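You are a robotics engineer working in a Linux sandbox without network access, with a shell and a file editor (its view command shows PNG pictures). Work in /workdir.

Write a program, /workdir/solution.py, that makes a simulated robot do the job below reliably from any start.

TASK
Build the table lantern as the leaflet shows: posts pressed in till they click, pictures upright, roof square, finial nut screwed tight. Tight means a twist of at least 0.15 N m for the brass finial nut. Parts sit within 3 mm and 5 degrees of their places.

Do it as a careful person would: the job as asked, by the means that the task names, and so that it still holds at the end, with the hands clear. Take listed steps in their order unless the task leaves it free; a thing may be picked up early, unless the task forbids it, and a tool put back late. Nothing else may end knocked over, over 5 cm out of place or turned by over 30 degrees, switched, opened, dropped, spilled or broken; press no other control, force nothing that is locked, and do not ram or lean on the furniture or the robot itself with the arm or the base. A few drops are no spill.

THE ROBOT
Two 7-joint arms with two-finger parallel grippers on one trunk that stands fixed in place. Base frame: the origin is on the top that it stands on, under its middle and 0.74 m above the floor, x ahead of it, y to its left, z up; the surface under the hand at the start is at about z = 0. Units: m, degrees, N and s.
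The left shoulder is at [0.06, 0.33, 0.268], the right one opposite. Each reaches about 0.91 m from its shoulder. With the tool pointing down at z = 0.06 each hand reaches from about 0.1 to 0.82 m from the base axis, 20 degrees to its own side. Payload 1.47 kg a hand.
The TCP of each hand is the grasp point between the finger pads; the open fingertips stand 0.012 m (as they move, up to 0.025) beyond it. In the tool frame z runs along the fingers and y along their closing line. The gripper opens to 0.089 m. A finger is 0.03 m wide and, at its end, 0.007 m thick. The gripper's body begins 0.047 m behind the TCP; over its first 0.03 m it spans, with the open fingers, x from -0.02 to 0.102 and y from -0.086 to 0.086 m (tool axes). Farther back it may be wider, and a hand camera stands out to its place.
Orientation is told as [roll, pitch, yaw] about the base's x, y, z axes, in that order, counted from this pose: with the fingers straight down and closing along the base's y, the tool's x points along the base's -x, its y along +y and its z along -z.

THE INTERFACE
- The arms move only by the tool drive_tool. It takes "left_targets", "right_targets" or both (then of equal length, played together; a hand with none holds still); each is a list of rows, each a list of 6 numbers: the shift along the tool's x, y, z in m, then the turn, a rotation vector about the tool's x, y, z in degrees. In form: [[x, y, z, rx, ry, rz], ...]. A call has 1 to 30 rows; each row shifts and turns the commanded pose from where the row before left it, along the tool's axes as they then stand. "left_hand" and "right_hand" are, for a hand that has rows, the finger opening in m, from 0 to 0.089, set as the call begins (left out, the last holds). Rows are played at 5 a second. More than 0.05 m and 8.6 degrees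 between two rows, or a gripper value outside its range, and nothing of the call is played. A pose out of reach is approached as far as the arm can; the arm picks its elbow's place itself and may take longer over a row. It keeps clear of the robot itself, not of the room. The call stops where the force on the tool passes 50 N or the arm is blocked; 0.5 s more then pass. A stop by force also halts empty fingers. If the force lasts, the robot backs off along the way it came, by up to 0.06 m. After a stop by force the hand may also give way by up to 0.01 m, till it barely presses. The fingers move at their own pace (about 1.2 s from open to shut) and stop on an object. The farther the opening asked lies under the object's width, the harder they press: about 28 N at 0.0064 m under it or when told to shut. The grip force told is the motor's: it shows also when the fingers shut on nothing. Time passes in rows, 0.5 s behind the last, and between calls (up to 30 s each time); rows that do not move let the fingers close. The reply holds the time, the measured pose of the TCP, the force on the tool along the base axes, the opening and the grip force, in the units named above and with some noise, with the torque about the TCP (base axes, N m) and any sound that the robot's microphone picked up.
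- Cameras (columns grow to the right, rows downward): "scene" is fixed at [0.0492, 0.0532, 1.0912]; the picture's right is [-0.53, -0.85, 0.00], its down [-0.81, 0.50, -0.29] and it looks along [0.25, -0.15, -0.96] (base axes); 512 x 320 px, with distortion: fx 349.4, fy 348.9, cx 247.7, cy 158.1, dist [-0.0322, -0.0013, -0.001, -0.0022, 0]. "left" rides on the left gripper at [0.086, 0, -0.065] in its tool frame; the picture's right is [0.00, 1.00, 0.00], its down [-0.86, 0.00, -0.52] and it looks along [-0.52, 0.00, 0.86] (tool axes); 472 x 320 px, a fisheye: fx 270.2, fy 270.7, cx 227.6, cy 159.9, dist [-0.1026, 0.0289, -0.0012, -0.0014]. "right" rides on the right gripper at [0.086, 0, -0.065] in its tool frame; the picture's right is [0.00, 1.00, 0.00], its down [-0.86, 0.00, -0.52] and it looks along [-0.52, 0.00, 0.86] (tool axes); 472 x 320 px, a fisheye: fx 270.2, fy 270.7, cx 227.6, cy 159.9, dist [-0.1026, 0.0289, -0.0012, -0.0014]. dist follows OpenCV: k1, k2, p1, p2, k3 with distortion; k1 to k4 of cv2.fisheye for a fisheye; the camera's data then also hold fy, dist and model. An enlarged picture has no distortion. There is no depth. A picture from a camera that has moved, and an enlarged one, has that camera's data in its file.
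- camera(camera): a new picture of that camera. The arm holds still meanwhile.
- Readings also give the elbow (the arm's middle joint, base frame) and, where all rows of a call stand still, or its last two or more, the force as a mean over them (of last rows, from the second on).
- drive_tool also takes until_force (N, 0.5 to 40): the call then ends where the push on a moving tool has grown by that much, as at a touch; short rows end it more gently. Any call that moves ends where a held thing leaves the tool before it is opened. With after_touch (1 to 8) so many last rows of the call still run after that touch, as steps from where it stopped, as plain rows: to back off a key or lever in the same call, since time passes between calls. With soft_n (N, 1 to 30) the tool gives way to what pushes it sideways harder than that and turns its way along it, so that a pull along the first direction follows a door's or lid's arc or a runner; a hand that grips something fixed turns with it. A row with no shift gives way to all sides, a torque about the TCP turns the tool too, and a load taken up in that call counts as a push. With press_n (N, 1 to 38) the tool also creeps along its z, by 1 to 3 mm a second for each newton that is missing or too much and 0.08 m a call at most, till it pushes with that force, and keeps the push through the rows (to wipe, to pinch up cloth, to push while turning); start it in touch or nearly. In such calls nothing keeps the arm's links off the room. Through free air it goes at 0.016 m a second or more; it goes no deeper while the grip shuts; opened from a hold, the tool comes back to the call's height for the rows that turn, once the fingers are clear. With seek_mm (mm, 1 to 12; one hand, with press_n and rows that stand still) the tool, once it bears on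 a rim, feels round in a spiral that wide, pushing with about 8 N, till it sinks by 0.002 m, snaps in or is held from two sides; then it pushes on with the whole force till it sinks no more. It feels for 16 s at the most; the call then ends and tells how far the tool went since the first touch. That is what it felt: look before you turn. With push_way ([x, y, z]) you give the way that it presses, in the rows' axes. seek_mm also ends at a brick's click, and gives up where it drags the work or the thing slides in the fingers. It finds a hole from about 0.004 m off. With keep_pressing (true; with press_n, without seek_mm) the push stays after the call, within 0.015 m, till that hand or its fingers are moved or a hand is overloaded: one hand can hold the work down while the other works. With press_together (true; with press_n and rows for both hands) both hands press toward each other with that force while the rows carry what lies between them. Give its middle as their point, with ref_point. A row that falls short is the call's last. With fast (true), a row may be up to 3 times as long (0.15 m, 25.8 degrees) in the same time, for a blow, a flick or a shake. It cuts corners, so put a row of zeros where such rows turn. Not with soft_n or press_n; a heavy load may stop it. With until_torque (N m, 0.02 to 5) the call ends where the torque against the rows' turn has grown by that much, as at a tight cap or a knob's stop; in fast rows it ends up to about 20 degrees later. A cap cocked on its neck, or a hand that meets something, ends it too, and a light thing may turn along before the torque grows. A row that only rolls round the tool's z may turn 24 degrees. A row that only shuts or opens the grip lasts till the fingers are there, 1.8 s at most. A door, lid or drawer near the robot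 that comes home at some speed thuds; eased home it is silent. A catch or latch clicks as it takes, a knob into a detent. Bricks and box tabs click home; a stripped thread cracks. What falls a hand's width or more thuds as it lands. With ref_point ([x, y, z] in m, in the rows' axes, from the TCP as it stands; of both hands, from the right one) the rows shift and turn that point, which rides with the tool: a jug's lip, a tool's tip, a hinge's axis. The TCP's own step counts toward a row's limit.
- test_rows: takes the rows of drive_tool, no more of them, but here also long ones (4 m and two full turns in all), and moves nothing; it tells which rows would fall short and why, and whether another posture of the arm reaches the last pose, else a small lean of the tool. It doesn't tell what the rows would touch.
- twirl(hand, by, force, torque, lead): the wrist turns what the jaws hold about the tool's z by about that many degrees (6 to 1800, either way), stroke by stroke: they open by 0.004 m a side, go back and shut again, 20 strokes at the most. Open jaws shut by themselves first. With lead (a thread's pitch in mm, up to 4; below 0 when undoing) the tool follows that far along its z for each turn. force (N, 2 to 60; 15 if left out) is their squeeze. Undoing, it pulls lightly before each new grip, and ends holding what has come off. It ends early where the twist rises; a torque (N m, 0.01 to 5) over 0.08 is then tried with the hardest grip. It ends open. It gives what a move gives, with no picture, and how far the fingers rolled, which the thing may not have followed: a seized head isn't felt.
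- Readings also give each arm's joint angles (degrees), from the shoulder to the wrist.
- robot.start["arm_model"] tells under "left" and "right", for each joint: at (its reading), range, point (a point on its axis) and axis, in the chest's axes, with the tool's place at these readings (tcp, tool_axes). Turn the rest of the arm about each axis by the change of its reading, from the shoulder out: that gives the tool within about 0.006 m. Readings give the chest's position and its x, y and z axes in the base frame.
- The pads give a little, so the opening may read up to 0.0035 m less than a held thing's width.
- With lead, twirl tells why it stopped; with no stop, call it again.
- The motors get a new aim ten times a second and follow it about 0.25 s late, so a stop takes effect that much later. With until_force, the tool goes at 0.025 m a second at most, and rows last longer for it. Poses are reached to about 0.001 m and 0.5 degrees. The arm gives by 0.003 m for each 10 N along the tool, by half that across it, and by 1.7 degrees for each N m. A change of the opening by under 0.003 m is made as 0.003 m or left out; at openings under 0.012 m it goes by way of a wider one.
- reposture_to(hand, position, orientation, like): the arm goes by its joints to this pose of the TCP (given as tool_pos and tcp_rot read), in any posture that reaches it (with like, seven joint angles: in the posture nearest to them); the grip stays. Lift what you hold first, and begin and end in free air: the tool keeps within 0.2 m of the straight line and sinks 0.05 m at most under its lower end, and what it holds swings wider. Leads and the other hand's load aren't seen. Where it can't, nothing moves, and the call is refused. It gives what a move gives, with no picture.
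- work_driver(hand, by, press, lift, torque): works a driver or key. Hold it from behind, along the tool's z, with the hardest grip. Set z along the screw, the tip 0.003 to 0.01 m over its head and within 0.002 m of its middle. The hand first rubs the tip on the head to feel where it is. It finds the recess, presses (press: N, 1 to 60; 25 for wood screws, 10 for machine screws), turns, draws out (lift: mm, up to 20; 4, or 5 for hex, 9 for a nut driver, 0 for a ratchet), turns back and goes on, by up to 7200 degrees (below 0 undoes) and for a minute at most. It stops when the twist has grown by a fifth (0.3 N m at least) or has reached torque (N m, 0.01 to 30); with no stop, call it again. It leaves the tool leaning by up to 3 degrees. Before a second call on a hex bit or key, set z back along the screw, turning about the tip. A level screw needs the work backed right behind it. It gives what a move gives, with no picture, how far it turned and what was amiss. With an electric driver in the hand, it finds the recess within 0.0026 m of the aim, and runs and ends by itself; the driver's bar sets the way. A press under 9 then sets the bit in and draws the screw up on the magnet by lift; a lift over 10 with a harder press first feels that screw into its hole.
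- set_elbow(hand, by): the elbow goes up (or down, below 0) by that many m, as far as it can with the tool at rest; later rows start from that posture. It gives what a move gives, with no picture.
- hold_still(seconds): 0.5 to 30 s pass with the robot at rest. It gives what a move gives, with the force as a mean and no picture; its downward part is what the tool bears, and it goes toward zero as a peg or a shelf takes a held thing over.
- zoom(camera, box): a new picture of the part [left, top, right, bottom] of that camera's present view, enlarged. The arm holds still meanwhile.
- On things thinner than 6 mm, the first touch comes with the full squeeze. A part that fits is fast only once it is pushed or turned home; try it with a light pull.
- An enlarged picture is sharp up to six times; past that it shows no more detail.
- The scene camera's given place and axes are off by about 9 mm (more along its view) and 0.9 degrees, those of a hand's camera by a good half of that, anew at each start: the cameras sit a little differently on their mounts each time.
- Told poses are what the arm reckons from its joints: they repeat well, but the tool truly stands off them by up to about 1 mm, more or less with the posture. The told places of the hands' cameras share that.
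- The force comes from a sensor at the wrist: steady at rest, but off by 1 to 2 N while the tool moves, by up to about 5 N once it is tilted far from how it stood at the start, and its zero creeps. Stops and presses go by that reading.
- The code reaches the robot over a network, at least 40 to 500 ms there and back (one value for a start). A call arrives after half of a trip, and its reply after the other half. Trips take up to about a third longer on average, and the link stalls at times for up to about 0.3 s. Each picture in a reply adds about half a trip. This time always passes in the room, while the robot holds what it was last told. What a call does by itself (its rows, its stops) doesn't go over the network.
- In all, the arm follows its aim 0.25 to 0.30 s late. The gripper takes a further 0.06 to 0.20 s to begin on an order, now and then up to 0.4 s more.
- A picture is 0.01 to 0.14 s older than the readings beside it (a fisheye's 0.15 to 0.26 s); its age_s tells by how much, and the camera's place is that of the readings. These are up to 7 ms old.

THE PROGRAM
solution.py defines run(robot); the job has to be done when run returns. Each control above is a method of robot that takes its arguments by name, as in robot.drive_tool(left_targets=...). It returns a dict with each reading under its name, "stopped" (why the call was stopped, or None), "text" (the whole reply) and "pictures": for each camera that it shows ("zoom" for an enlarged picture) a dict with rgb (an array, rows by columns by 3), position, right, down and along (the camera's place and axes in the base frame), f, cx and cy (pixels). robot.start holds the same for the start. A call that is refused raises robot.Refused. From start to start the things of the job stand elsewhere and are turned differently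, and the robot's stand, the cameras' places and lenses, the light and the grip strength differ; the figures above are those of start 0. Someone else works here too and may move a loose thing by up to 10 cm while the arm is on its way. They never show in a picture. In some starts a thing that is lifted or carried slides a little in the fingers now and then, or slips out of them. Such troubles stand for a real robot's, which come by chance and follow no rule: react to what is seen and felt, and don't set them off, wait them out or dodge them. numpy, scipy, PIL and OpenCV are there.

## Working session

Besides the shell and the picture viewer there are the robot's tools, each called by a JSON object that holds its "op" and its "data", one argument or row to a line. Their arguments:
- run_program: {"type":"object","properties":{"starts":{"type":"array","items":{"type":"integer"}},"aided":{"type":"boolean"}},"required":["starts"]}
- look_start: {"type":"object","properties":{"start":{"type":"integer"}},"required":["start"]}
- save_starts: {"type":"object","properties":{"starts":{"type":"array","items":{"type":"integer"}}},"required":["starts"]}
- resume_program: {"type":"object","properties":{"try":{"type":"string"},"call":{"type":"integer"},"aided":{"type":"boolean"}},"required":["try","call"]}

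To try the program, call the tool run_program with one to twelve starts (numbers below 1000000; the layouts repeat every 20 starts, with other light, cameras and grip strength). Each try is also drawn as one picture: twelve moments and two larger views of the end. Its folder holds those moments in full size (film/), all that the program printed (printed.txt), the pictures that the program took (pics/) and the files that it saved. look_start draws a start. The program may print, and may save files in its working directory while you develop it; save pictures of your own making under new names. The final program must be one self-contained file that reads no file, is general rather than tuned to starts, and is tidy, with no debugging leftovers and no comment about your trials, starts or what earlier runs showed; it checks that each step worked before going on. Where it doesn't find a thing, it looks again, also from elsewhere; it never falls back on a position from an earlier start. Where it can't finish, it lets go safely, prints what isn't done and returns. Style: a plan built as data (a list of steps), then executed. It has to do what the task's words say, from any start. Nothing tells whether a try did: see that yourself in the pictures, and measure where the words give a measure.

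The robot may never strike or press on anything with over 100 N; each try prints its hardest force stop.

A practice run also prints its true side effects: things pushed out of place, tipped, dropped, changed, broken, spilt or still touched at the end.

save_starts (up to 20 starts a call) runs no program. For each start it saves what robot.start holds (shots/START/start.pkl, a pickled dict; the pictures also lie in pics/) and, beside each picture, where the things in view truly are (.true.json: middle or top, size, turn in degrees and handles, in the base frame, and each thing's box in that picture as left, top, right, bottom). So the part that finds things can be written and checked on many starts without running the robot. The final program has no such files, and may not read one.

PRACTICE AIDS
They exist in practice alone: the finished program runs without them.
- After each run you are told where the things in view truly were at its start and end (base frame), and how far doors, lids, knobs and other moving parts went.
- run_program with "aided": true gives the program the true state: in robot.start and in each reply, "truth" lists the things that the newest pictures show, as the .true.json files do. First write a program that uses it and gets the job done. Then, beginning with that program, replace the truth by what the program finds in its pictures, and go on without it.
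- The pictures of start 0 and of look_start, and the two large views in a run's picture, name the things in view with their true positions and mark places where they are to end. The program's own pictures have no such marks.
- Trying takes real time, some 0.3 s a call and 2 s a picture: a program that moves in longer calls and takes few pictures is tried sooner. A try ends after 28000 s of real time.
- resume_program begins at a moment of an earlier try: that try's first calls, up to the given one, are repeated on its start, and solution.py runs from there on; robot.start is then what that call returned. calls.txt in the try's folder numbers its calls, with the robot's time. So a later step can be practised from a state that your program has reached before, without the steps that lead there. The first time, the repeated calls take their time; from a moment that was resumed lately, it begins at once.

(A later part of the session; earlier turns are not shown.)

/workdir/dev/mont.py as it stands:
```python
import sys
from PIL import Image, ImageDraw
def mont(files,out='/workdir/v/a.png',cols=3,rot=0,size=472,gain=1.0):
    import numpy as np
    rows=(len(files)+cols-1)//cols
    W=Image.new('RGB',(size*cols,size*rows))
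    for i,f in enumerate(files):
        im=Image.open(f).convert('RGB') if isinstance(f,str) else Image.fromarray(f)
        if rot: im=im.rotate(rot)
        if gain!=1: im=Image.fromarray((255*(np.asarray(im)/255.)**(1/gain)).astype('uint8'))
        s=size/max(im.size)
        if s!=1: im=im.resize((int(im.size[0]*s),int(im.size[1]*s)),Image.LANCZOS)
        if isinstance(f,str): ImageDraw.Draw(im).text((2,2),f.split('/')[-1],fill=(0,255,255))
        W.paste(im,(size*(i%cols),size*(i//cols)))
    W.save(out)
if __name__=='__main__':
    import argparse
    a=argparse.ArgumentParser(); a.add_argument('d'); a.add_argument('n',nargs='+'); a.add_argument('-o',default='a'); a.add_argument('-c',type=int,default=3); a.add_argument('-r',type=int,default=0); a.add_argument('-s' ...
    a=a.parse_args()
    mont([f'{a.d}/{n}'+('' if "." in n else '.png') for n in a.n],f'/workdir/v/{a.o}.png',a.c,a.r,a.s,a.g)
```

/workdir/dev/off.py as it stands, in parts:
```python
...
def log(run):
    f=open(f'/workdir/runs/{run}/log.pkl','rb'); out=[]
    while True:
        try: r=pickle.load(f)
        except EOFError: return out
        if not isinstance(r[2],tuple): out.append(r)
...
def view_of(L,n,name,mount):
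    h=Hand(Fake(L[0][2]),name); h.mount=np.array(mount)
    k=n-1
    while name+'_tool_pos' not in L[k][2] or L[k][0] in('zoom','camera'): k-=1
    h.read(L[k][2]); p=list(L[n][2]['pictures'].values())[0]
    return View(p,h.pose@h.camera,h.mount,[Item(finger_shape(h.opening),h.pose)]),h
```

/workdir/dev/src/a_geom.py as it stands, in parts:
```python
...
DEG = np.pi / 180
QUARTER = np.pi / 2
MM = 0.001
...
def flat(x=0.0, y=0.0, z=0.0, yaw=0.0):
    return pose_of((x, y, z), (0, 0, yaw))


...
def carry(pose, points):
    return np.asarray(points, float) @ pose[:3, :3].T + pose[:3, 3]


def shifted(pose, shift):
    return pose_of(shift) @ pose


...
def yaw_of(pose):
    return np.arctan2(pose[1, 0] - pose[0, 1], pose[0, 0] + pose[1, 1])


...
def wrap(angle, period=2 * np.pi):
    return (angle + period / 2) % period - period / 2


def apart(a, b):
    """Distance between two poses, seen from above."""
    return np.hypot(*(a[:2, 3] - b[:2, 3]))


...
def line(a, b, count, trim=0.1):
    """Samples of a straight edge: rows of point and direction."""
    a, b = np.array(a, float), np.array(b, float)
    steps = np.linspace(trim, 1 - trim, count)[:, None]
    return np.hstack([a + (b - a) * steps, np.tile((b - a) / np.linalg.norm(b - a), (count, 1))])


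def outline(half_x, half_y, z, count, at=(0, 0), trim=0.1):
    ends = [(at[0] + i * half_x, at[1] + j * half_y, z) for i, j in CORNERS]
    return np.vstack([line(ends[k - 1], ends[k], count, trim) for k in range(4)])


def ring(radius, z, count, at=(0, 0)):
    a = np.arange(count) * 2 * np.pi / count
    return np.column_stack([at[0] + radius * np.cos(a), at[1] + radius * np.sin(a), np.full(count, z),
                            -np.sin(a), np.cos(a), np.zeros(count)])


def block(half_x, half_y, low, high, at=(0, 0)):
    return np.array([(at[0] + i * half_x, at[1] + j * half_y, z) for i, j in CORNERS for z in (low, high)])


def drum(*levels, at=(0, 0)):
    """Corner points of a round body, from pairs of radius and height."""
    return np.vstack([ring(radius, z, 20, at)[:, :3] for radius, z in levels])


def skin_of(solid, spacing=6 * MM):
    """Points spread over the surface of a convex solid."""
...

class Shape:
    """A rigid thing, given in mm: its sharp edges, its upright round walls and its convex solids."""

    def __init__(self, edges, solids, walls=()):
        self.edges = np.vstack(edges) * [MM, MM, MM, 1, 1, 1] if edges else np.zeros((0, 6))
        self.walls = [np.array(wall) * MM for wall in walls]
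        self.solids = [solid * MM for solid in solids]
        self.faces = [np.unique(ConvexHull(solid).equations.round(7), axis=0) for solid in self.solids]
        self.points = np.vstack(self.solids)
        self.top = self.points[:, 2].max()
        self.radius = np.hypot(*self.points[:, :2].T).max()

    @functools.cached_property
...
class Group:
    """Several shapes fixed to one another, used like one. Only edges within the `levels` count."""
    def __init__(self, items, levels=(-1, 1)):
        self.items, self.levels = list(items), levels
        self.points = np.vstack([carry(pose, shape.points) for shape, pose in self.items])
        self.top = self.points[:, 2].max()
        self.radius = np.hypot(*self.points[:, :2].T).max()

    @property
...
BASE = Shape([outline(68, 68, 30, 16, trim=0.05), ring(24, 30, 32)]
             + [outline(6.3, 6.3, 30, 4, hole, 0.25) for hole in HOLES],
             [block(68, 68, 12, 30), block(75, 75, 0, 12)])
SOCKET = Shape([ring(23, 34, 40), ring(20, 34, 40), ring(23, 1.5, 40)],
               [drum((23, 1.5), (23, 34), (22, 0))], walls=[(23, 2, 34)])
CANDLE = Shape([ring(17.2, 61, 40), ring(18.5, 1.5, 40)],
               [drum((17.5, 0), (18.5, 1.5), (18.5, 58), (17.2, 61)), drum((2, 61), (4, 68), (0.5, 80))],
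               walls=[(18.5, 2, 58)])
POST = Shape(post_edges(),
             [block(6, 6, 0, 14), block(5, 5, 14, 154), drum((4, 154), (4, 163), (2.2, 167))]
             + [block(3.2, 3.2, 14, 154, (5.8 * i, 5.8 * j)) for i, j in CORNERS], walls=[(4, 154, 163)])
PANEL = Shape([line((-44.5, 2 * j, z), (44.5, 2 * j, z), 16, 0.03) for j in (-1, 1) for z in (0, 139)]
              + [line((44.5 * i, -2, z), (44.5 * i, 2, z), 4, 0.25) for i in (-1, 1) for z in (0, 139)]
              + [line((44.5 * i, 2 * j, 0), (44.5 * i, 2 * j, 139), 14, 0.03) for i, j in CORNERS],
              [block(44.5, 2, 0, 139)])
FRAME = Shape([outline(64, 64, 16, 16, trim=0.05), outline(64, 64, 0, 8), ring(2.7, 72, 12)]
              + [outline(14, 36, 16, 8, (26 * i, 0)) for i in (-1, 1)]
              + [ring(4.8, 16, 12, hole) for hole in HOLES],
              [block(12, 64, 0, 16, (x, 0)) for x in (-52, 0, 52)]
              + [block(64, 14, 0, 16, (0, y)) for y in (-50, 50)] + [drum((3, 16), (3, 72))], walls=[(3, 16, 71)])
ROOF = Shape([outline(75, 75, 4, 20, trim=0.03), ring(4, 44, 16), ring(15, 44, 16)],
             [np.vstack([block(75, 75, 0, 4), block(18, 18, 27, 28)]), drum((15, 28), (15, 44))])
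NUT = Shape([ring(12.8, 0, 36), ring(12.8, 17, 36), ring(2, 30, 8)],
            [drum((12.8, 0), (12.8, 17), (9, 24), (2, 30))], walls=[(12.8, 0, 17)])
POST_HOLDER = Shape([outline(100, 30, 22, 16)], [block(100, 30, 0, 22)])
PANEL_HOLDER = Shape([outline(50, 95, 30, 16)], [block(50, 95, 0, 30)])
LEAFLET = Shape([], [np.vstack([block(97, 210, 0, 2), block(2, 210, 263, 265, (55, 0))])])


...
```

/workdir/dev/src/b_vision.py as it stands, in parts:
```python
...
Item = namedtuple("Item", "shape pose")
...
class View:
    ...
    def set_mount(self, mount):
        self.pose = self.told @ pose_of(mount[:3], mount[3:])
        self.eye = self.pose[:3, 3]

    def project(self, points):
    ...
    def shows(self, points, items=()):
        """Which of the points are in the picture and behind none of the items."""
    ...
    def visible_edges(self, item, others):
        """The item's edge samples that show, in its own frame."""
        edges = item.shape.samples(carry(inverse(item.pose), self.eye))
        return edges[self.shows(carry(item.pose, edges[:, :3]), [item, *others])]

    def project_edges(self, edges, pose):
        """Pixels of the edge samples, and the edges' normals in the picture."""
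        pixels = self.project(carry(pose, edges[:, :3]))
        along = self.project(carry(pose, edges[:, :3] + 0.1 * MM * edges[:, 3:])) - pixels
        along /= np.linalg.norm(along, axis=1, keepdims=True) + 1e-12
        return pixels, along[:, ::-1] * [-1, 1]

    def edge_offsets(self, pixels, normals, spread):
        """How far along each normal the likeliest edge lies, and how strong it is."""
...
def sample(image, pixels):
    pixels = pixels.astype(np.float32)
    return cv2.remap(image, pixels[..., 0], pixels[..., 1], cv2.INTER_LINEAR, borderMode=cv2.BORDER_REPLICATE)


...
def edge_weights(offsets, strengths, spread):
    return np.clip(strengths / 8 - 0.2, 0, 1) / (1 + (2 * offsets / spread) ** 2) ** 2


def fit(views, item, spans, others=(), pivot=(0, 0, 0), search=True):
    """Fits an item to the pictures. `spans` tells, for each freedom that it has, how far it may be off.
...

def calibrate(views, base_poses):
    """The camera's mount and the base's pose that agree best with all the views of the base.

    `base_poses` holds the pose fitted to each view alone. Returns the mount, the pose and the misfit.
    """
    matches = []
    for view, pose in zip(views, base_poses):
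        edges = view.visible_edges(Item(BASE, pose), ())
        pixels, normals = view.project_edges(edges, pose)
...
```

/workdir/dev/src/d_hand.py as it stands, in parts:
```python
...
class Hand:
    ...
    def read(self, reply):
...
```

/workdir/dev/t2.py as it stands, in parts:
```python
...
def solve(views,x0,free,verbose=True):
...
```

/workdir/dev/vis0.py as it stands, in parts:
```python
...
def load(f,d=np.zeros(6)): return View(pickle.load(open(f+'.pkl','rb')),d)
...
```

```bash
cd /workdir
python3 - <<'E'
p='/workdir/dev/src/b_vision.py'; s=open(p).read()
s=s[:s.index('def calibrate(')]+'''def calibrate(views, sightings):
    """The camera's mount and the base's pose that agree best with all the views of the base.

    `sightings` holds the base's pose as fitted to each view alone. The arm is allowed a small error of
    its own in each view. Returns the mount, the pose and the share of the edges that were borne out.
    """
    yaw = yaw_of(sightings[0])
    start = np.array([0, 0, 0, 0, 0, 0, *sightings[0][:2, 3], yaw, *np.zeros(3 * len(views))])
    prior = np.diag(1 / np.array([4 * MM] * 3 + [0.4 * DEG] * 3 + [1] * 3 + [0.1 * MM] * 3 * len(views)) ** 2)
    x = start.copy()

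    def pose_in(k, x):
        views[k].set_mount(x[:6])
        return shifted(flat(x[6], x[7], 0, x[8]), x[9 + 3 * k:12 + 3 * k])

    for turn in range(5):
        normal, pull, borne = prior.copy(), prior @ (start - x), []
        for k, view in enumerate(views):
            seen = pose_in(k, x) if turn else sightings[k] @ flat(yaw=round((yaw - yaw_of(sightings[k])) / QUARTER) * QUARTER)
            edges = view.visible_edges(Item(BASE, seen), ())
            pixels, normals = view.project_edges(edges, seen)
            offsets, strengths = view.edge_offsets(pixels, normals, 2.0)
            targets = pixels + normals * offsets[:, None]

            def misses(x):
                points = carry(pose_in(k, x), edges[:, :3])
                return ((targets - view.project(points)) * normals).sum(axis=1)

            slopes = np.column_stack([(misses(x - 1e-6 * unit) - misses(x)) / 1e-6 for unit in np.eye(len(x))])
            weighted = slopes.T * edge_weights(offsets, strengths, 2.0)
            normal, pull = normal + weighted @ slopes, pull + weighted @ misses(x)
            borne += list((np.abs(offsets) < 1.5) & (strengths > 2.5))
        x += np.linalg.solve(normal, pull)
    return x[:6], flat(x[6], x[7], 0, x[8]), float(np.mean(borne))


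'''
open(p,'w').write(s)
E
cat > dev/sv.py <<'E'
exec(open('/workdir/dev/off.py').read())
def survey_data(s):
    d=[d for d in glob.glob(f'/workdir/runs/01[456]_start{s}')][0]; L=log(d.split('/')[-1]); S=pickle.load(open(d+'/survey.pkl','rb'))
    wide={'left':[],'right':[]}; near={'left':[],'right':[]}; h=None
    for n,(c,k,r) in enumerate(L):
        if c in('camera','zoom'):
            v,_=view_of(L,n,k['camera'],np.zeros(6)); v.hand=k['camera']; (wide if c=='camera' else near)[k['camera']].append(v)
    T=[Item(NAMES[t['name']],flat(*t['centre'][:2],t['foot_top_z'][0],(t['yaw']+90*(t['name']=='leaflet'))*DEG)) for t in S['T']]
    return wide,near,T
GOOD=[s for s in range(20) if s not in(8,17)]
E
cat > dev/t6.py <<'E'
exec(open('/workdir/dev/sv.py').read())
import time
M={}
for s in GOOD:
    wide,near,T=survey_data(s); base=next(i for i in T if i.shape is BASE); out=[]; t=time.time()
    for h in wide:
        V=[];P=[]
        for v in near[h]+wide[h]:
            f=fit([v],base,{0:.015,1:.015,2:.012,5:4*DEG},[i for i in T if i is not base],(0,0,.03))
            if f.score>.5 and f.count>100: V.append(v);P.append(f.pose)
        m,b,sc=calibrate(V,P); M[s,h]=m
        out.append(f"{len(V)} {np.round(m[:3]*1e3,1)} {np.round(m[3:]/DEG,2)} d={np.round((b-base.pose)[:2,3]*1e3,1)} yaw {(yaw_of(b)-yaw_of(base.pose))/DEG:.2f} {sc:.2f}")
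    print(s,' | '.join(out),round(time.time()-t,1))
pickle.dump(M,open('/workdir/dev/mounts.pkl','wb'))
E
python3 dev/t6.py
```

```text
Traceback (most recent call last):
  File "/workdir/dev/t6.py", line 5, in <module>
    wide,near,T=survey_data(s); base=next(i for i in T if i.shape is BASE); out=[]; t=time.time()
                ~~~~~~~~~~~^^^
  File "<string>", line 8, in survey_data
NameError: name 'NAMES' is not defined
```

```bash
cd /workdir && head -c 300 dev/truth.py; grep -n NAMES dev/*.py dev/src/*.py | cut -c1-100; tail -c 300 dev/off.py; echo; sed -i "1a NAMES={'lantern base':BASE,'brass candle socket':SOCKET,'battery candle':CANDLE,'lantern post':POST,'painted panel':PANEL,'lantern top frame':FRAME,'lantern roof':ROOF,'brass finial nut':NUT,'post holder':POST_HOLDER,'panel holder':PANEL_HOLDER,'leaflet':LEAFLET}" dev/sv.py; python3 dev/t6.py
```

```text
NAMES={'lantern base':BASE,'brass candle socket':SOCKET,'battery candle':CANDLE,'lantern post':POST,'painted panel':PANEL,'lantern top frame':FRAME,'lantern roof':ROOF,'brass finial nut':NUT,'post holder':POST_HOLDER,'panel holder':PANEL_HOLDER,'leaflet':LEAFLET}
import json,glob
def truth_items(stadev/mech1.py:1:NAMES={'lantern base':BASE,'brass candle socket':SOCKET,'battery candle':CANDLE,'lant
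dev/mech1.py:6:        if t['name'] in NAMES: out.append(Item(NAMES[t['name']],flat(*t['centre'][:2]
dev/sv.py:8:    T=[Item(NAMES[t['name']],flat(*t['centre'][:2],t['foot_top_z'][0],(t['yaw']+90*(t['n
dev/truth.py:1:NAMES={'lantern base':BASE,'brass candle socket':SOCKET,'battery candle':CANDLE,'lant
dev/truth.py:7:        out[t['name'],tuple(t['centre'])]=Item(NAMES[t['name']],flat(*t['centre'][:2]
e,mount):
    h=Hand(Fake(L[0][2]),name); h.mount=np.array(mount)
    k=n-1
    while name+'_tool_pos' not in L[k][2] or L[k][0] in('zoom','camera'): k-=1
    h.read(L[k][2]); p=list(L[n][2]['pictures'].values())[0]
    return View(p,h.pose@h.camera,h.mount,[Item(finger_shape(h.opening),h.pose)]),h
Traceback (most recent call last):
  File "/workdir/dev/t6.py", line 5, in <module>
    wide,near,T=survey_data(s); base=next(i for i in T if i.shape is BASE); out=[]; t=time.time()
                ~~~~~~~~~~~^^^
  File "<string>", line 9, in survey_data
KeyError: 'red tape gun'
```

```bash
cd /workdir && sed -i "s/for t in S\['T'\]\]/for t in S['T'] if t['name'] in NAMES]/" dev/sv.py; python3 dev/t6.py
```

```text
0 7 [-2.5 -2.6 -2.3] [ 0.18 -0.12  0.08] d=[1.7 0.1] yaw 0.54 0.97 | 7 [ 0.4  3.9 -9. ] [ 0.24  0.45 -0.04] d=[-0.8  0.3] yaw 0.88 0.91 8.4
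1 7 [-3.   1.2 -1.4] [-0.3   0.44  0.25] d=[ 0.  -0.1] yaw -0.12 0.92 | 7 [0.1 5.4 1. ] [-0.33 -0.4  -0.14] d=[-0.8  0. ] yaw 0.16 0.96 7.9
2 7 [-0.1 -7.3  2.2] [-0.2   0.32  0.05] d=[-0.7 -0. ] yaw 0.28 0.92 | 7 [-7.1 -0.7 -3.2] [ 0.5   0.5  -0.23] d=[-0.5  0.2] yaw 0.23 0.95 6.3
3 7 [-0.8 -2.7  7.5] [-0.01  0.46  0.18] d=[ 0.3 -0.1] yaw 0.34 0.89 | 7 [ 0.7  1.3 -1.2] [-0.63  0.09 -0.25] d=[-0.8 -1.1] yaw 0.32 0.93 8.1
4 7 [ 5.1 -2.1  5.9] [0.17 0.38 0.38] d=[-0.3 -0.5] yaw 0.01 0.95 | 7 [0.  1.2 2.9] [ 0.13 -0.1  -0.29] d=[-0.6  0.9] yaw 0.38 0.95 7.2
5 7 [-2.8 -4.6  1.2] [-0.61  0.66  0.05] d=[0.5 0. ] yaw -0.45 0.95 | 7 [ 0.6  2.9 -2.6] [-0.52  0.25 -0.08] d=[0.7 0.2] yaw -0.37 0.97 6.0
6 7 [-2.8 -1.6 -9. ] [-0.48  0.22 -0.22] d=[1.1 0.5] yaw -0.02 0.96 | 7 [-2.7 -3.9 -1.1] [-0.58  0.48 -0.24] d=[0.4 0.5] yaw -0.07 0.96 7.5
7 7 [ -0.6 -12.   -0.4] [-0.09  0.   -0.45] d=[-0.5 -0.1] yaw -0.27 0.96 | 7 [ 2.8 -0.1 -3.5] [-0.09 -0.23 -0.26] d=[ 0.  -0.1] yaw -0.26 0.94 7.2
9 7 [-4.3  4.2 -0. ] [-0.39  0.3   0.49] d=[0.7 0.3] yaw -0.13 0.94 | 7 [ -0.5   0.4 -13. ] [ 0.1   0.14 -0.94] d=[0.7 0.6] yaw -0.01 0.96 7.5
10 7 [-1.4 -2.6  1.8] [-0.1   0.41  0.94] d=[0.4 0.3] yaw 0.35 0.95 | 7 [ 0.3  0.9 15.3] [-0.22  0.05  0.23] d=[0.4 0. ] yaw 0.51 0.96 6.5
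11 7 [-3.2 -4.  -2.9] [-0.13 -0.16 -0.11] d=[0.6 0.5] yaw -0.53 0.92 | 7 [-2.7  2.5 -4.3] [-0.55  0.12  0.49] d=[1.1 0.1] yaw -0.29 0.93 6.8
12 7 [-1.2 -5.9  1.3] [-0.75 -0.39  0.03] d=[0.5 0.2] yaw 0.22 0.93 | 7 [ -3.   -3.7 -11.5] [-0.86  0.22 -0.64] d=[-0.6 -0.3] yaw 0.49 0.98 6.4
13 7 [-1.  -5.8 -1.7] [-0.31  0.22  0.16] d=[ 0.7 -0.2] yaw 0.37 0.95 | 7 [ 2.1 -4.9 -0.2] [-0.03  0.52  0.05] d=[0.  0.2] yaw 0.62 0.96 6.0
14 8 [-1.6  6.8 -3.2] [-0.06  0.32  0.02] d=[0.  0.5] yaw 0.30 0.95 | 7 [-2.8  4.6 -7.5] [-0.24  0.15 -0.33] d=[ 0.9 -0.8] yaw 0.11 0.97 5.4
15 7 [  4.2  -0.2 -10.6] [-0.61  0.18 -0.06] d=[1.5 1.2] yaw 0.14 0.95 | 7 [-0.9  5.7  4.4] [-0.06  0.32  0.53] d=[ 0.6 -0.3] yaw 0.04 0.94 6.3
16 7 [ 0.3 -2.7  5.3] [-0.37  0.1   0.32] d=[-0.1 -0.2] yaw 0.24 0.94 | 7 [  2.7  -2.6 -10.2] [-0.27  0.41 -0.32] d=[0.4 0. ] yaw 0.25 0.94 4.5
18 7 [-7.8  0.1  1.7] [-0.24 -0.24  0.07] d=[1.  1.4] yaw 0.42 0.94 | 7 [ 1.2 -3.9 -5.7] [-0.57 -0.13 -0.21] d=[1.2 0.4] yaw 0.13 0.94 4.7
19 7 [-3.9 -0.1  4.9] [-0.53  0.28 -0.15] d=[1.  0.3] yaw 0.18 0.95 | 7 [ 0.8 -0.1 -5. ] [ 0.13  0.23 -0.57] d=[0.  0.6] yaw 0.45 0.97 5.5
```

```bash
cd /workdir && cat > dev/t7.py <<'E'
exec(open('/workdir/dev/sv.py').read())
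M=pickle.load(open('/workdir/dev/mounts.pkl','rb'))
def G(xs,ys,z): return np.array([(x,y,z) for x in xs for y in ys])*MM
PR={'base':(BASE,G([-58,-35,35,58],[-30,0,30],30.5)),'frame':(FRAME,G([-52,52],[-30,0,30],16.5)),'roof':(ROOF,G([-60,60],[-50,0,50],11)),
 'socket':(SOCKET,np.vstack([ring(12,34.5,8)[:,:3],ring(20,34.5,8)[:,:3]])*MM),'candle':(CANDLE,ring(11,61.5,8)[:,:3]*MM),'nut':(NUT,ring(5,28,6)[:,:3]*MM),
 'post':(POST,np.vstack([G([-9.2,9.2],[0],z) for z in (50,90,130)]+[G([0],[-9.2,9.2],z) for z in (50,90,130)])),'ptop':(PANEL,G([-30,-10,10,30],[0],139.3)),'pface':(PANEL,G([-20,20],[-2.3,2.3],90))}
S={k:[] for k in list(PR)+['table']}
grid=G(np.arange(100,550,10),np.arange(-650,400,10),0)
for s in GOOD:
    wide,near,T=survey_data(s)
    for h in wide:
        for v in wide[h]:
            v.set_mount(M[s,h]); lg=np.log(v.rgb.astype(np.float32)+6)
            F=np.dstack([lg[...,0]-lg[...,1],lg[...,1]-lg[...,2],lg.mean(axis=2)]).astype(np.float32)
            g=grid[v.shows(grid)]; t=sample(F,v.project(g)[None])[0]; F-=np.median(t,axis=0)
            g=g[v.shows(g,T)]; S['table'].append(sample(F,v.project(g)[None])[0][::20])
            for k,(sh,p) in PR.items():
                for it in T:
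                    if it.shape is sh:
                        q=carry(it.pose,p); q=q[v.shows(q,[i for i in T if i is not it or sh in(POST,PANEL)])]
                        if len(q): S[k].append(sample(F,v.project(q)[None])[0])
im=np.full((900,1800,3),255,np.uint8)
cols=dict(base=(0,0,200),frame=(200,0,200),roof=(0,0,0),socket=(0,200,200),candle=(255,150,0),nut=(0,130,0),post=(0,80,160),ptop=(100,100,255),pface=(0,255,0),table=(160,160,160))
for k in list(S)[::-1]:
    a=np.vstack(S[k]); print(k,len(a),*[np.round(np.percentile(a[:,j],[5,25,50,75,95]),2) for j in range(3)])
    for p in a[np.random.permutation(len(a))[:900]]:
        cv2.circle(im,(int(300+p[0]*600),int(600-p[1]*450)),2,cols[k],-1); cv2.circle(im,(int(1500+p[2]*250),int(600-p[1]*450)),2,cols[k],-1)
for i,k in enumerate(cols): cv2.putText(im,k,(10,20+20*i),0,.6,cols[k],2)
cv2.imwrite('v/a.png',im)
E
python3 dev/t7.py
```

```text
table 19516 [-0.03 -0.02 -0.    0.01  0.03] [-0.06 -0.03 -0.    0.03  0.1 ] [-0.38 -0.07  0.05  0.15  0.26]
pface 968 [-0.    0.04  0.09  0.13  0.37] [0.01 0.13 0.25 0.43 0.57] [-0.87 -0.6  -0.39 -0.21 -0.03]
ptop 1787 [0.11 0.22 0.34 0.5  0.73] [-0.08 -0.02  0.06  0.16  0.4 ] [-1.1  -0.62 -0.4  -0.16  0.05]
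post 2413 [0.04 0.16 0.27 0.43 0.72] [-0.01  0.22  0.4   0.63  0.99] [-2.12 -1.63 -1.19 -0.77 -0.19]
nut 627 [0.04 0.15 0.21 0.27 0.35] [0.16 0.64 1.14 1.62 1.94] [-1.53 -1.26 -0.95 -0.6  -0.1 ]
candle 840 [-0.19 -0.12 -0.11 -0.1  -0.07] [-0.19 -0.17 -0.16 -0.15 -0.09] [0.19 0.36 0.44 0.49 0.56]
socket 1640 [-0.16  0.07  0.14  0.33  0.84] [-0.    0.45  0.83  1.17  1.61] [-2.11 -1.4  -0.74 -0.22  0.42]
roof 523 [-0.13 -0.06 -0.    0.06  0.16] [-0.25 -0.17 -0.1  -0.03  0.22] [-2.13 -1.75 -1.4  -1.06 -0.41]
frame 689 [0.04 0.28 0.47 0.59 0.83] [-0.23 -0.14  0.04  0.12  0.32] [-1.6  -1.18 -0.94 -0.67 -0.16]
base 1345 [-0.06  0.07  0.17  0.31  0.44] [-0.28 -0.25 -0.21 -0.12 -0.02] [-0.76 -0.5  -0.25 -0.06  0.26]
```

View /workdir/v/a.png

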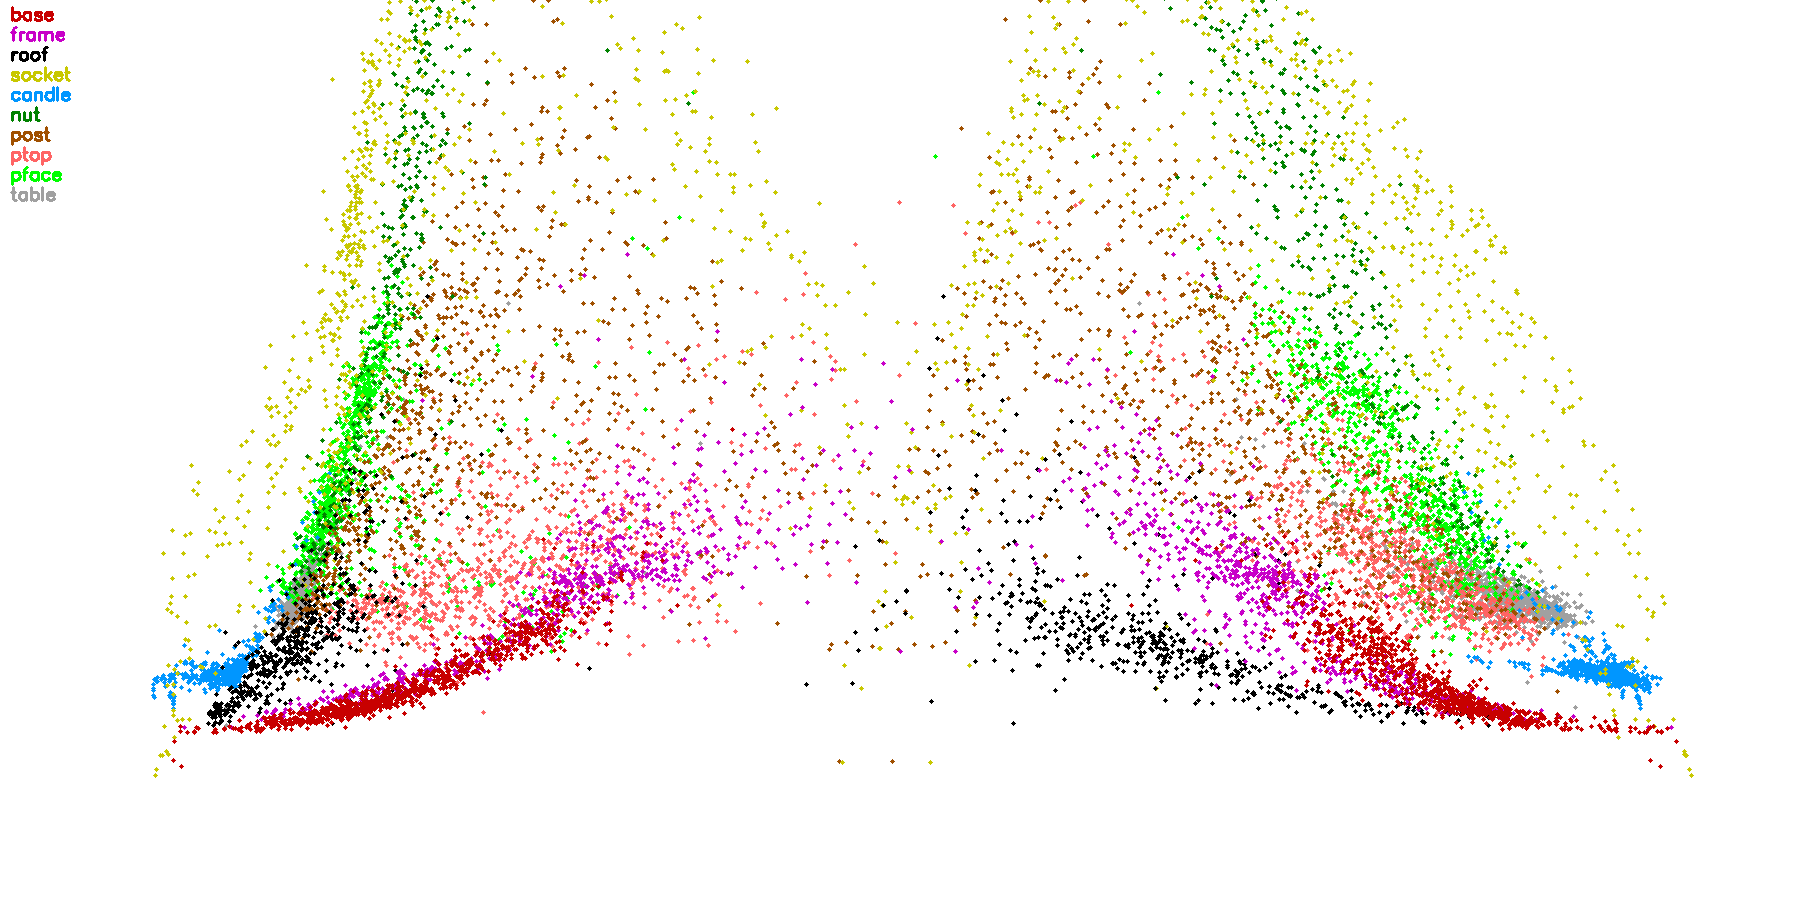

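```bash
cd /workdir && python3 - <<'E'
p='/workdir/dev/src/a_geom.py'; s=open(p).read()
s=s.replace('''class Shape:
    """A rigid thing, given in mm: its sharp edges, its upright round walls and its convex solids."""

    def __init__(self, edges, solids, walls=()):
''','''def spots(xs, ys, zs):
    return np.array(list(itertools.product(xs, ys, zs)), float)


class Shape:
    """A rigid thing, given in mm: its sharp edges, its convex solids and its upright round walls.

    `probes` tell it by colour: each is a colour, points, and a weight that is negative where the colour
    should be absent.
    """

    def __init__(self, edges, solids, walls=(), probes=()):
        self.probes = [(colour, points[:, :3] * MM, weight) for colour, points, weight in probes]
''')
s=s.replace('''        self.items, self.levels = list(items), levels
''','''        self.items, self.levels = list(items), levels
        count = sum(bool(shape.probes) for shape, _ in self.items)
        self.probes = [(colour, carry(pose, points), weight / count)
                       for shape, pose in self.items for colour, points, weight in shape.probes]
''')
s=s.replace('''             [block(68, 68, 12, 30), block(75, 75, 0, 12)])''','''             [block(68, 68, 12, 30), block(75, 75, 0, 12)],
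             probes=[("red", np.vstack([outline(61, 61, 30, 5), ring(35, 30, 12)]), 1),
                     ("red", outline(84, 84, 30, 5), -0.6), ("red", ring(12, 20, 6), -0.4)])''')
s=s.replace('''walls=[(23, 2, 34)])''','''walls=[(23, 2, 34)],
               probes=[("brass", np.vstack([ring(18, 30, 10), ring(8, 20, 3)]), 1), ("brass", ring(36, 20, 10), -1)])''')
s=s.replace('''walls=[(18.5, 2, 58)])''','''walls=[(18.5, 2, 58)],
               probes=[("white", np.vstack([ring(12, 60, 8), ring(8, 30, 4)]), 1), ("white", ring(34, 40, 10), -1)])''')
s=s.replace('''walls=[(4, 154, 163)])''','''walls=[(4, 154, 163)],
             probes=[("brown", spots([0], [0], range(40, 150, 20)), 1), ("brown", ring(22, 140, 6), -1)])''')
s=s.replace('''              [block(44.5, 2, 0, 139)])''','''              [block(44.5, 2, 0, 139)],
              probes=[("red", spots([-36, -12, 12, 36], [-3, 3], [136]), 1.5), ("red", spots([-42, 42], [0], [56, 96]), 1),
                      ("red", spots([-24, 24], [-20, 20], [136]), -1.5), ("red", spots([-60, 60], [0], [96, 136]), -1)])''')
s=s.replace('''[drum((3, 16), (3, 72))], walls=[(3, 16, 71)])''','''[drum((3, 16), (3, 72))], walls=[(3, 16, 71)],
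              probes=[("red", outline(56, 56, 16, 5), 1), ("red", outline(76, 76, 16, 5), -0.6),
                      ("red", spots([-26, 26], [-20, 0, 20], [8]), -0.4)])''')
s=s.replace('''drum((15, 28), (15, 44))])''','''drum((15, 28), (15, 44))],
             probes=[("black", np.vstack([outline(68, 68, 8, 5), ring(40, 20, 8)]), 1), ("black", outline(86, 86, 0, 5), -1)])''')
s=s.replace('''walls=[(12.8, 0, 17)])''','''walls=[(12.8, 0, 17)],
            probes=[("brass", ring(6, 14, 6), 1), ("table", ring(24, 10, 10), 1), ("table", ring(6, 14, 6), -1)])''')
s=s.replace('''LEAFLET = Shape([], [np.vstack([block(97, 210, 0, 2), block(2, 210, 263, 265, (55, 0))])])
''','''LEAFLET = Shape([line((-97, -210, 0), (-97, 210, 0), 30)],
                [np.vstack([block(97, 210, 0, 2), block(2, 210, 263, 265, (55, 0))])],
                probes=[("white", spots([-97 + 0.57 * z], range(-200, 201, 50), [z]), 1 / 3) for z in (10, 60, 120)]
                + [("white", spots([-112], range(-200, 201, 50), [0]), -0.5), ("white", spots([-80, -60], [-225, 225], [40]), -0.5)])
POST_RACK = Group([(POST_HOLDER, flat())] + [(POST, flat(x, 0, 0.008)) for x in (-0.075, -0.025, 0.025, 0.075)])
PANEL_RACK = Group([(PANEL_HOLDER, flat())] + [(PANEL, flat(0, y, 0.006)) for y in (-0.072, -0.024, 0.024, 0.072)])
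''')
s=s.replace('''probes=[("brass", ring(6, 14, 6), 1), ("table", ring(24, 10, 10), 1), ("table", ring(6, 14, 6), -1)])''','''probes=[("brass", ring(6, 14, 6), 1), ("brass", ring(22, 14, 10), -1)])''')
open(p,'w').write(s)
E
cat > dev/src/c_find.py <<'E'
# ---------------------------------------------------------------- finding things on the table

CELL = 4 * MM
GRID = np.stack(np.meshgrid(np.arange(-0.04, 0.84, CELL), np.arange(-0.8, 0.6, CELL), indexing="ij"), axis=2)
COLOURS = ("red", "brown", "brass", "white", "black")


def ramp(value, low, high):
    return np.clip((value - low) / (high - low), 0, 1)


def colour_maps(view):
    """How much each pixel has of each colour, judged against the table's; the last map tells if it counts."""
    logs = np.log(view.rgb.astype(np.float32) + 6)
    shades = np.dstack([logs[..., 0] - logs[..., 1], logs[..., 1] - logs[..., 2], logs.mean(axis=2)])
    table = spots(np.arange(0.1, 0.55, 0.02), np.arange(-0.66, 0.45, 0.02), [0])
    shades -= np.median(sample(shades, view.project(table[view.shows(table)])[None])[0], axis=0)
    warm, yellow, light = shades.transpose(2, 0, 1)
    counts = np.ones_like(light)
    for shape, pose in view.in_front:
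        for solid in shape.solids:
            pixels = view.project(carry(pose, skin_of(solid, 0.02)))
            cv2.fillConvexPoly(counts, cv2.convexHull(pixels.astype(np.int32)), 0)
    maps = [ramp(warm - 0.5 * yellow, 0.06, 0.16),
            ramp(-light, 0.4, 0.8) * ramp(warm, 0.06, 0.16),
            ramp(yellow, 0.25, 0.55) * ramp(yellow - warm, 0.15, 0.45),
            ramp(-yellow, 0.04, 0.1) * ramp(-warm, 0.02, 0.06) * ramp(light, -0.6, -0.3),
            ramp(-light, 0.4, 0.8) * ramp(warm, 0.25, 0.15) * ramp(yellow, 0.4, 0.2), 1]
    return np.array([cv2.GaussianBlur(counts * colour, (0, 0), 0.8) for colour in maps])


class Survey:
    """Wide pictures of the table, laid over one another level by level."""

    def __init__(self, views):
        self.views, self.maps, self.layers = views, [colour_maps(view) for view in views], {}

    def layer(self, z):
        """The share of the pictures that show each colour at each cell, at about the given height."""
        level = round(z / 0.008)
        if level not in self.layers:
            points = np.dstack([GRID, np.full(GRID.shape[:2], level * 0.008)])
            total = 0
            for view, maps in zip(self.views, self.maps):
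                pixels = view.project(points).astype(np.float32)
                total = total + np.array([cv2.remap(image, pixels, None, cv2.INTER_LINEAR) for image in maps])
            self.layers[level] = dict(zip(COLOURS, total[:-1] / np.maximum(total[-1], 1.3)))
        return self.layers[level]

    def candidates(self, shape, period, taken):
        """Scores and poses at which the shape's colours show, the best first, clear of the `taken` items."""
        yaws = np.arange(0, period - DEG, 1.5 * CELL / shape.radius) if period > 45 * DEG else [0.0]
        scores = np.zeros((len(yaws), *GRID.shape[:2]), np.float32)
        rows, columns = GRID.shape[:2]
        for score, yaw in zip(scores, yaws):
            for colour, points, weight in shape.probes:
                for x, y, z in carry(flat(yaw=yaw), points):
                    i, j = round(x / CELL), round(y / CELL)
                    part = self.layer(z)[colour][max(i, 0):rows + min(i, 0), max(j, 0):columns + min(j, 0)]
                    score[max(-i, 0):rows - max(i, 0), max(-j, 0):columns - max(j, 0)] += part * (weight / len(points))
        best, turn = scores.max(axis=0), scores.argmax(axis=0)
        for other, pose in taken:
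            cells = (carry(pose, other.points)[:, 1::-1] - GRID[0, 0, ::-1]) / CELL
            cv2.fillConvexPoly(best, cv2.convexHull(cells.round().astype(np.int32)), 0)
        while best.max() > 0:
            cell = np.unravel_index(best.argmax(), best.shape)
            yield best[cell], flat(*GRID[cell], 0, yaws[turn[cell]])
            best[np.linalg.norm(GRID - GRID[cell], axis=2) < 0.04] = 0


E
cat > dev/t8.py <<'E'
exec(open('/workdir/dev/sv.py').read())
import time
M=pickle.load(open('/workdir/dev/mounts.pkl','rb'))
USE=dict(left=[0,1,2,3],right=[0,1,2,3])
for s in GOOD:
    wide,near,T=survey_data(s); t=time.time()
    V=[wide[h][k] for h in wide for k in USE[h]]
    def line_(S,shape,per,ts,taken,tag):
        it=next((i for i in T if i.shape is ts),None); c=list(itertools.islice(S.candidates(shape,per,taken),2))+[(0,flat())]*2
        if it is None: return f'{tag} ? {c[0][0]:.2f}'
        return f"{tag} {c[0][0]:.2f}/{c[1][0]:.2f} {apart(c[0][1],it.pose)*1e3:.0f}"+(f",{wrap(yaw_of(c[0][1])-yaw_of(it.pose),per)/DEG:.0f}" if per>1 else '')
    out=[line_(Survey(V),BASE,QUARTER,BASE,[],'B0')]
    for v in V: v.set_mount(M[s,v.hand])
    S=Survey(V); taken=[i for i in T if i.shape is BASE]
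    for tag,sh,per,ts in [('L',LEAFLET,2*np.pi,LEAFLET),('Pa',PANEL_RACK,np.pi,PANEL_HOLDER),('Po',POST_RACK,np.pi,POST_HOLDER),('F',FRAME,np.pi,FRAME),('R',ROOF,QUARTER,ROOF),('S',SOCKET,0,SOCKET),('C',CANDLE,0,CANDLE),('N',NUT,0,NUT)]:
        out.append(line_(S,sh,per,ts,taken,tag)); taken+=[i for i in T if i.shape is ts]
    print(s,' | '.join(out),round(time.time()-t,1),flush=True)
E
python3 dev/t8.py
```

```text
0 B0 0.77/0.44 2,5 | L 0.76/0.62 13,1 | Pa 0.92/0.75 3,-5 | Po 0.66/0.55 3,1 | F 0.93/0.46 2,-1 | R 0.78/0.40 2,0 | S 0.89/0.29 2 | C 0.90/0.60 2 | N 0.86/0.33 2 4.2
1 B0 0.85/0.39 3,-2 | L 0.76/0.71 6,-1 | Pa 0.85/0.70 4,-7 | Po 0.64/0.56 6,1 | F 0.91/0.47 2,3 | R 0.77/0.41 4,1 | S 0.64/0.36 2 | C 0.87/0.55 3 | N 0.91/0.42 3 4.4
2 B0 0.81/0.43 1,-4 | L 0.78/0.62 6,0 | Pa 0.89/0.85 5,-4 | Po 0.79/0.62 4,-0 | F 0.91/0.44 1,-0 | R 0.75/0.37 3,4 | S 0.66/0.33 3 | C 0.86/0.50 2 | N 0.82/0.22 7 3.9
3 B0 0.78/0.45 6,2 | L 0.78/0.61 8,0 | Pa 0.81/0.78 1,-0 | Po 0.68/0.61 5,2 | F 0.86/0.44 2,-1 | R 0.77/0.37 3,1 | S 0.63/0.38 0 | C 0.76/0.63 2 | N 0.90/0.34 1 3.7
4 B0 0.82/0.38 3,-2 | L 0.73/0.62 5,-2 | Pa 0.76/0.64 1,-1 | Po 0.66/0.63 6,-0 | F 0.82/0.42 4,-2 | R 0.76/0.39 4,2 | S 0.83/0.35 2 | C 0.83/0.63 1 | N 0.95/0.49 2 4.3
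5 B0 0.76/0.44 4,-7 | L 0.73/0.62 3,-2 | Pa 1.02/1.01 44,2 | Po 0.65/0.56 5,1 | F 0.94/0.48 3,4 | R 0.74/0.38 1,-2 | S 0.89/0.32 1 | C 0.75/0.63 1 | N 0.94/0.42 2 4.0
6 B0 0.79/0.41 1,3 | L 0.82/0.61 9,1 | Pa 1.10/0.94 1,1 | Po 0.64/0.57 3,-1 | F 0.88/0.45 2,2 | R 0.78/0.41 3,-1 | S 0.72/0.30 1 | C 0.90/0.66 0 | N 0.90/0.26 1 4.8
7 B0 0.73/0.40 4,-2 | L 0.77/0.63 5,-1 | Pa 0.82/0.70 2,1 | Po 0.63/0.60 4,0 | F 0.90/0.45 3,-1 | R 0.76/0.39 2,2 | S 0.73/0.31 2 | C 0.86/0.63 1 | N 0.94/0.35 2 4.8
9 B0 0.76/0.41 8,2 | L 0.76/0.62 8,0 | Pa 0.90/0.79 2,-2 | Po 0.69/0.57 3,-2 | F 0.89/0.47 2,1 | R 0.78/0.38 1,-1 | S 0.77/0.32 3 | C 0.89/0.60 1 | N 0.91/0.42 0 3.7
10 B0 0.74/0.47 5,-1 | L ? 0.75 | Pa 0.77/0.68 5,-3 | Po 0.70/0.57 4,-1 | F 0.86/0.44 4,-0 | R 0.71/0.41 2,-0 | S 0.85/0.30 1 | C 0.81/0.61 2 | N 0.87/0.43 1 3.2
11 B0 0.82/0.44 3,-3 | L 0.78/0.64 5,-1 | Pa 1.15/1.10 4,-1 | Po 0.68/0.62 3,2 | F 0.89/0.47 1,-1 | R 0.78/0.43 2,-2 | S 0.45/0.29 1 | C 0.85/0.54 2 | N 0.88/0.35 1 3.5
12 B0 0.79/0.45 4,-3 | L 0.72/0.68 5,-1 | Pa 1.07/0.91 1,1 | Po 0.71/0.56 4,-1 | F 0.93/0.47 1,-0 | R 0.66/0.36 4,4 | S 0.65/0.31 3 | C 0.88/0.51 3 | N 0.88/0.36 0 4.0
13 B0 0.74/0.38 2,5 | L 0.75/0.69 7,1 | Pa 1.00/0.83 3,0 | Po 0.60/0.51 4,2 | F 0.83/0.42 2,-1 | R 0.78/0.38 6,2 | S 0.65/0.34 6 | C 0.87/0.59 2 | N 0.88/0.47 3 4.4
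14 B0 0.80/0.41 3,2 | L 0.78/0.62 8,0 | Pa 1.24/1.06 4,-1 | Po 0.63/0.63 1007,-84 | F 0.89/0.46 3,-3 | R 0.72/0.36 4,2 | S 0.33/0.29 1 | C 0.88/0.52 2 | N 0.69/0.28 4 5.9
15 B0 0.70/0.37 4,1 | L 0.75/0.62 7,-1 | Pa 0.81/0.70 3,-0 | Po 0.67/0.66 925,-49 | F 0.83/0.44 4,-2 | R 0.73/0.38 2,-3 | S 0.59/0.30 3 | C 0.89/0.65 3 | N 0.89/0.60 3 5.4
16 B0 0.79/0.47 2,-3 | L 0.76/0.61 4,-1 | Pa 0.93/0.82 1,-6 | Po 0.68/0.56 3,4 | F 0.94/0.45 3,2 | R 0.77/0.40 3,-5 | S 0.86/0.36 1 | C 0.82/0.63 2 | N 0.94/0.45 1 5.3
18 B0 0.73/0.38 4,2 | L 0.81/0.63 5,0 | Pa 0.80/0.65 6,-7 | Po 0.67/0.57 7,-1 | F 0.88/0.46 3,-0 | R 0.80/0.41 4,-2 | S 0.79/0.32 1 | C 0.77/0.65 1 | N 0.90/0.56 1 6.5
19 B0 0.86/0.44 3,-4 | L 0.79/0.61 8,-1 | Pa 0.80/0.67 2,2 | Po 0.68/0.57 4,1 | F 0.86/0.45 2,-1 | R 0.75/0.41 4,1 | S 0.71/0.31 1 | C 0.87/0.59 2 | N 0.91/0.31 2 4.7
```

```bash
cd /workdir && cat > dev/t9.py <<'E'
exec(open('/workdir/dev/sv.py').read())
import time
M=pickle.load(open('/workdir/dev/mounts.pkl','rb'))
for s in GOOD:
    wide,near,T=survey_data(s); t=time.time()
    V=[v for h in wide for v in wide[h]]
    for v in V: v.set_mount(M[s,v.hand])
    S=Survey(V); taken=[i for i in T if i.shape is BASE]; out=[]
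    for tag,sh,per,ts in [('Pa',PANEL_RACK,np.pi,PANEL_HOLDER),('Po',POST_RACK,np.pi,POST_HOLDER),('F',FRAME,np.pi,FRAME),('R',ROOF,QUARTER,ROOF),('S',SOCKET,0,SOCKET),('C',CANDLE,0,CANDLE),('N',NUT,0,NUT)]:
        it=next(i for i in T if i.shape is ts); good=[];bad=[]
        for sc,p in itertools.islice(S.candidates(sh,per,taken),3):
            f=fit(V,Item(sh,p),{0:.008,1:.008,**({5:8*DEG} if per else {})},taken)
            (good if apart(f.pose,it.pose)<.008 else bad).append((f.score,apart(f.pose,it.pose),wrap(yaw_of(f.pose)-yaw_of(it.pose),per or 1e-9)/DEG))
        g=max(good+[(0,0,0)]); out.append(f"{tag} {g[0]:.2f}/{max(bad+[(0,)])[0]:.2f} {g[1]*1e3:.1f}"+(f",{g[2]:.1f}" if per else ''))
        taken+=[Item(sh,it.pose)]
    print(s,' | '.join(out),round(time.time()-t,1),flush=True)
E
timeout 550 python3 dev/t9.py
```

```text
0 Pa 0.71/0.64 3.0,0.9 | Po 0.76/0.61 1.3,-0.3 | F 0.83/0.50 0.4,-0.0 | R 0.94/0.55 1.9,-0.1 | S 0.71/0.39 0.7 | C 0.79/0.54 0.4 | N 0.59/0.60 2.1 30.4
1 Pa 0.74/0.68 2.4,-0.4 | Po 0.83/0.65 0.5,0.3 | F 0.90/0.53 0.9,0.0 | R 0.96/0.58 2.0,0.3 | S 0.80/0.46 1.2 | C 0.91/0.35 1.4 | N 0.83/0.46 2.5 26.1
2 Pa 0.71/0.67 2.8,-0.1 | Po 0.80/0.23 0.7,0.3 | F 0.89/0.52 1.0,-0.3 | R 0.94/0.53 2.8,0.2 | S 0.77/0.33 1.6 | C 0.89/0.43 0.9 | N 0.85/0.56 0.2 37.9
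3 Pa 0.76/0.11 2.3,0.4 | Po 0.89/0.00 0.2,-0.2 | F 0.87/0.49 1.8,-0.2 | R 0.96/0.53 2.1,0.2 | S 0.77/0.50 0.2 | C 0.91/0.52 0.6 | N 0.86/0.72 0.8 27.2
4 Pa 0.77/0.70 2.7,0.5 | Po 0.84/0.32 0.8,-0.1 | F 0.89/0.59 0.4,0.1 | R 0.95/0.56 1.7,0.1 | S 0.83/0.50 0.6 | C 0.91/0.48 1.1 | N 0.80/0.64 0.4 30.3
5 Pa 0.74/0.76 2.3,-0.0 | Po 0.82/0.28 0.3,-0.2 | F 0.86/0.54 0.1,-0.4 | R 0.95/0.58 1.1,0.2 | S 0.78/0.37 1.1 | C 0.92/0.48 0.8 | N 0.72/0.44 1.9 20.4
6 Pa 0.76/0.67 1.1,0.7 | Po 0.83/0.04 1.0,-0.1 | F 0.88/0.49 0.4,-0.3 | R 0.97/0.57 0.7,-0.2 | S 0.83/0.46 1.4 | C 0.89/0.64 0.8 | N 0.87/0.61 0.7 20.9
7 Pa 0.75/0.70 1.8,-0.0 | Po 0.84/0.26 0.5,0.1 | F 0.87/0.57 0.8,0.1 | R 0.95/0.57 1.4,0.6 | S 0.82/0.33 0.2 | C 0.95/0.41 0.2 | N 0.84/0.62 0.8 18.9
9 Pa 0.77/0.70 2.1,0.6 | Po 0.82/0.66 0.9,-0.3 | F 0.89/0.54 0.5,0.4 | R 0.97/0.61 1.1,-0.1 | S 0.80/0.35 1.5 | C 0.90/0.56 0.4 | N 0.84/0.55 0.3 21.3
10 Pa 0.73/0.68 2.6,0.2 | Po 0.82/0.69 0.7,0.2 | F 0.89/0.55 0.9,0.6 | R 0.93/0.57 1.4,0.6 | S 0.85/0.52 1.2 | C 0.88/0.37 0.2 | N 0.76/0.75 1.4 21.2
11 Pa 0.75/0.71 2.7,-0.8 | Po 0.80/0.09 0.5,-0.4 | F 0.87/0.50 0.1,0.4 | R 0.93/0.55 1.2,0.1 | S 0.74/0.34 1.5 | C 0.89/0.42 0.7 | N 0.70/0.57 2.2 18.8
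12 Pa 0.78/0.68 0.9,0.7 | Po 0.82/0.68 1.0,0.3 | F 0.87/0.57 1.0,0.4 | R 0.94/0.57 1.7,0.4 | S 0.82/0.56 1.0 | C 0.92/0.51 0.5 | N 0.82/0.63 0.6 26.5
13 Pa 0.74/0.68 2.3,-0.4 | Po 0.80/0.66 0.4,0.5 | F 0.89/0.51 0.6,-0.2 | R 0.93/0.51 2.9,0.2 | S 0.76/0.49 1.1 | C 0.84/0.42 1.0 | N 0.76/0.65 1.3 23.2
14 Pa 0.70/0.68 3.6,-0.6 | Po 0.85/0.02 0.3,-0.2 | F 0.90/0.52 0.6,-0.1 | R 0.94/0.49 1.8,-0.0 | S 0.79/0.54 1.5 | C 0.91/0.34 0.5 | N 0.86/0.56 0.5 24.3
15 Pa 0.76/0.65 1.8,0.3 | Po 0.84/0.19 1.0,0.6 | F 0.86/0.52 0.4,0.4 | R 0.95/0.49 1.8,-0.1 | S 0.80/0.31 1.4 | C 0.86/0.51 0.4 | N 0.86/0.49 1.3 18.3
16 Pa 0.76/0.74 1.3,-0.6 | Po 0.85/0.67 0.3,-0.4 | F 0.91/0.49 0.8,0.2 | R 0.96/0.55 1.2,0.1 | S 0.85/0.45 1.0 | C 0.92/0.52 0.2 | N 0.89/0.68 1.0 21.7
18 Pa 0.75/0.70 1.5,-0.3 | Po 0.85/0.13 0.6,-0.1 | F 0.93/0.54 0.8,-0.2 | R 0.95/0.52 0.5,-0.3 | S 0.87/0.38 1.9 | C 0.93/0.52 0.5 | N 0.91/0.41 1.2 18.8
19 Pa 0.77/0.68 2.0,0.3 | Po 0.83/0.15 0.9,-0.1 | F 0.88/0.55 1.1,0.7 | R 0.98/0.52 1.9,-0.1 | S 0.79/0.46 1.1 | C 0.87/0.41 0.3 | N 0.81/0.65 1.1 18.7
```

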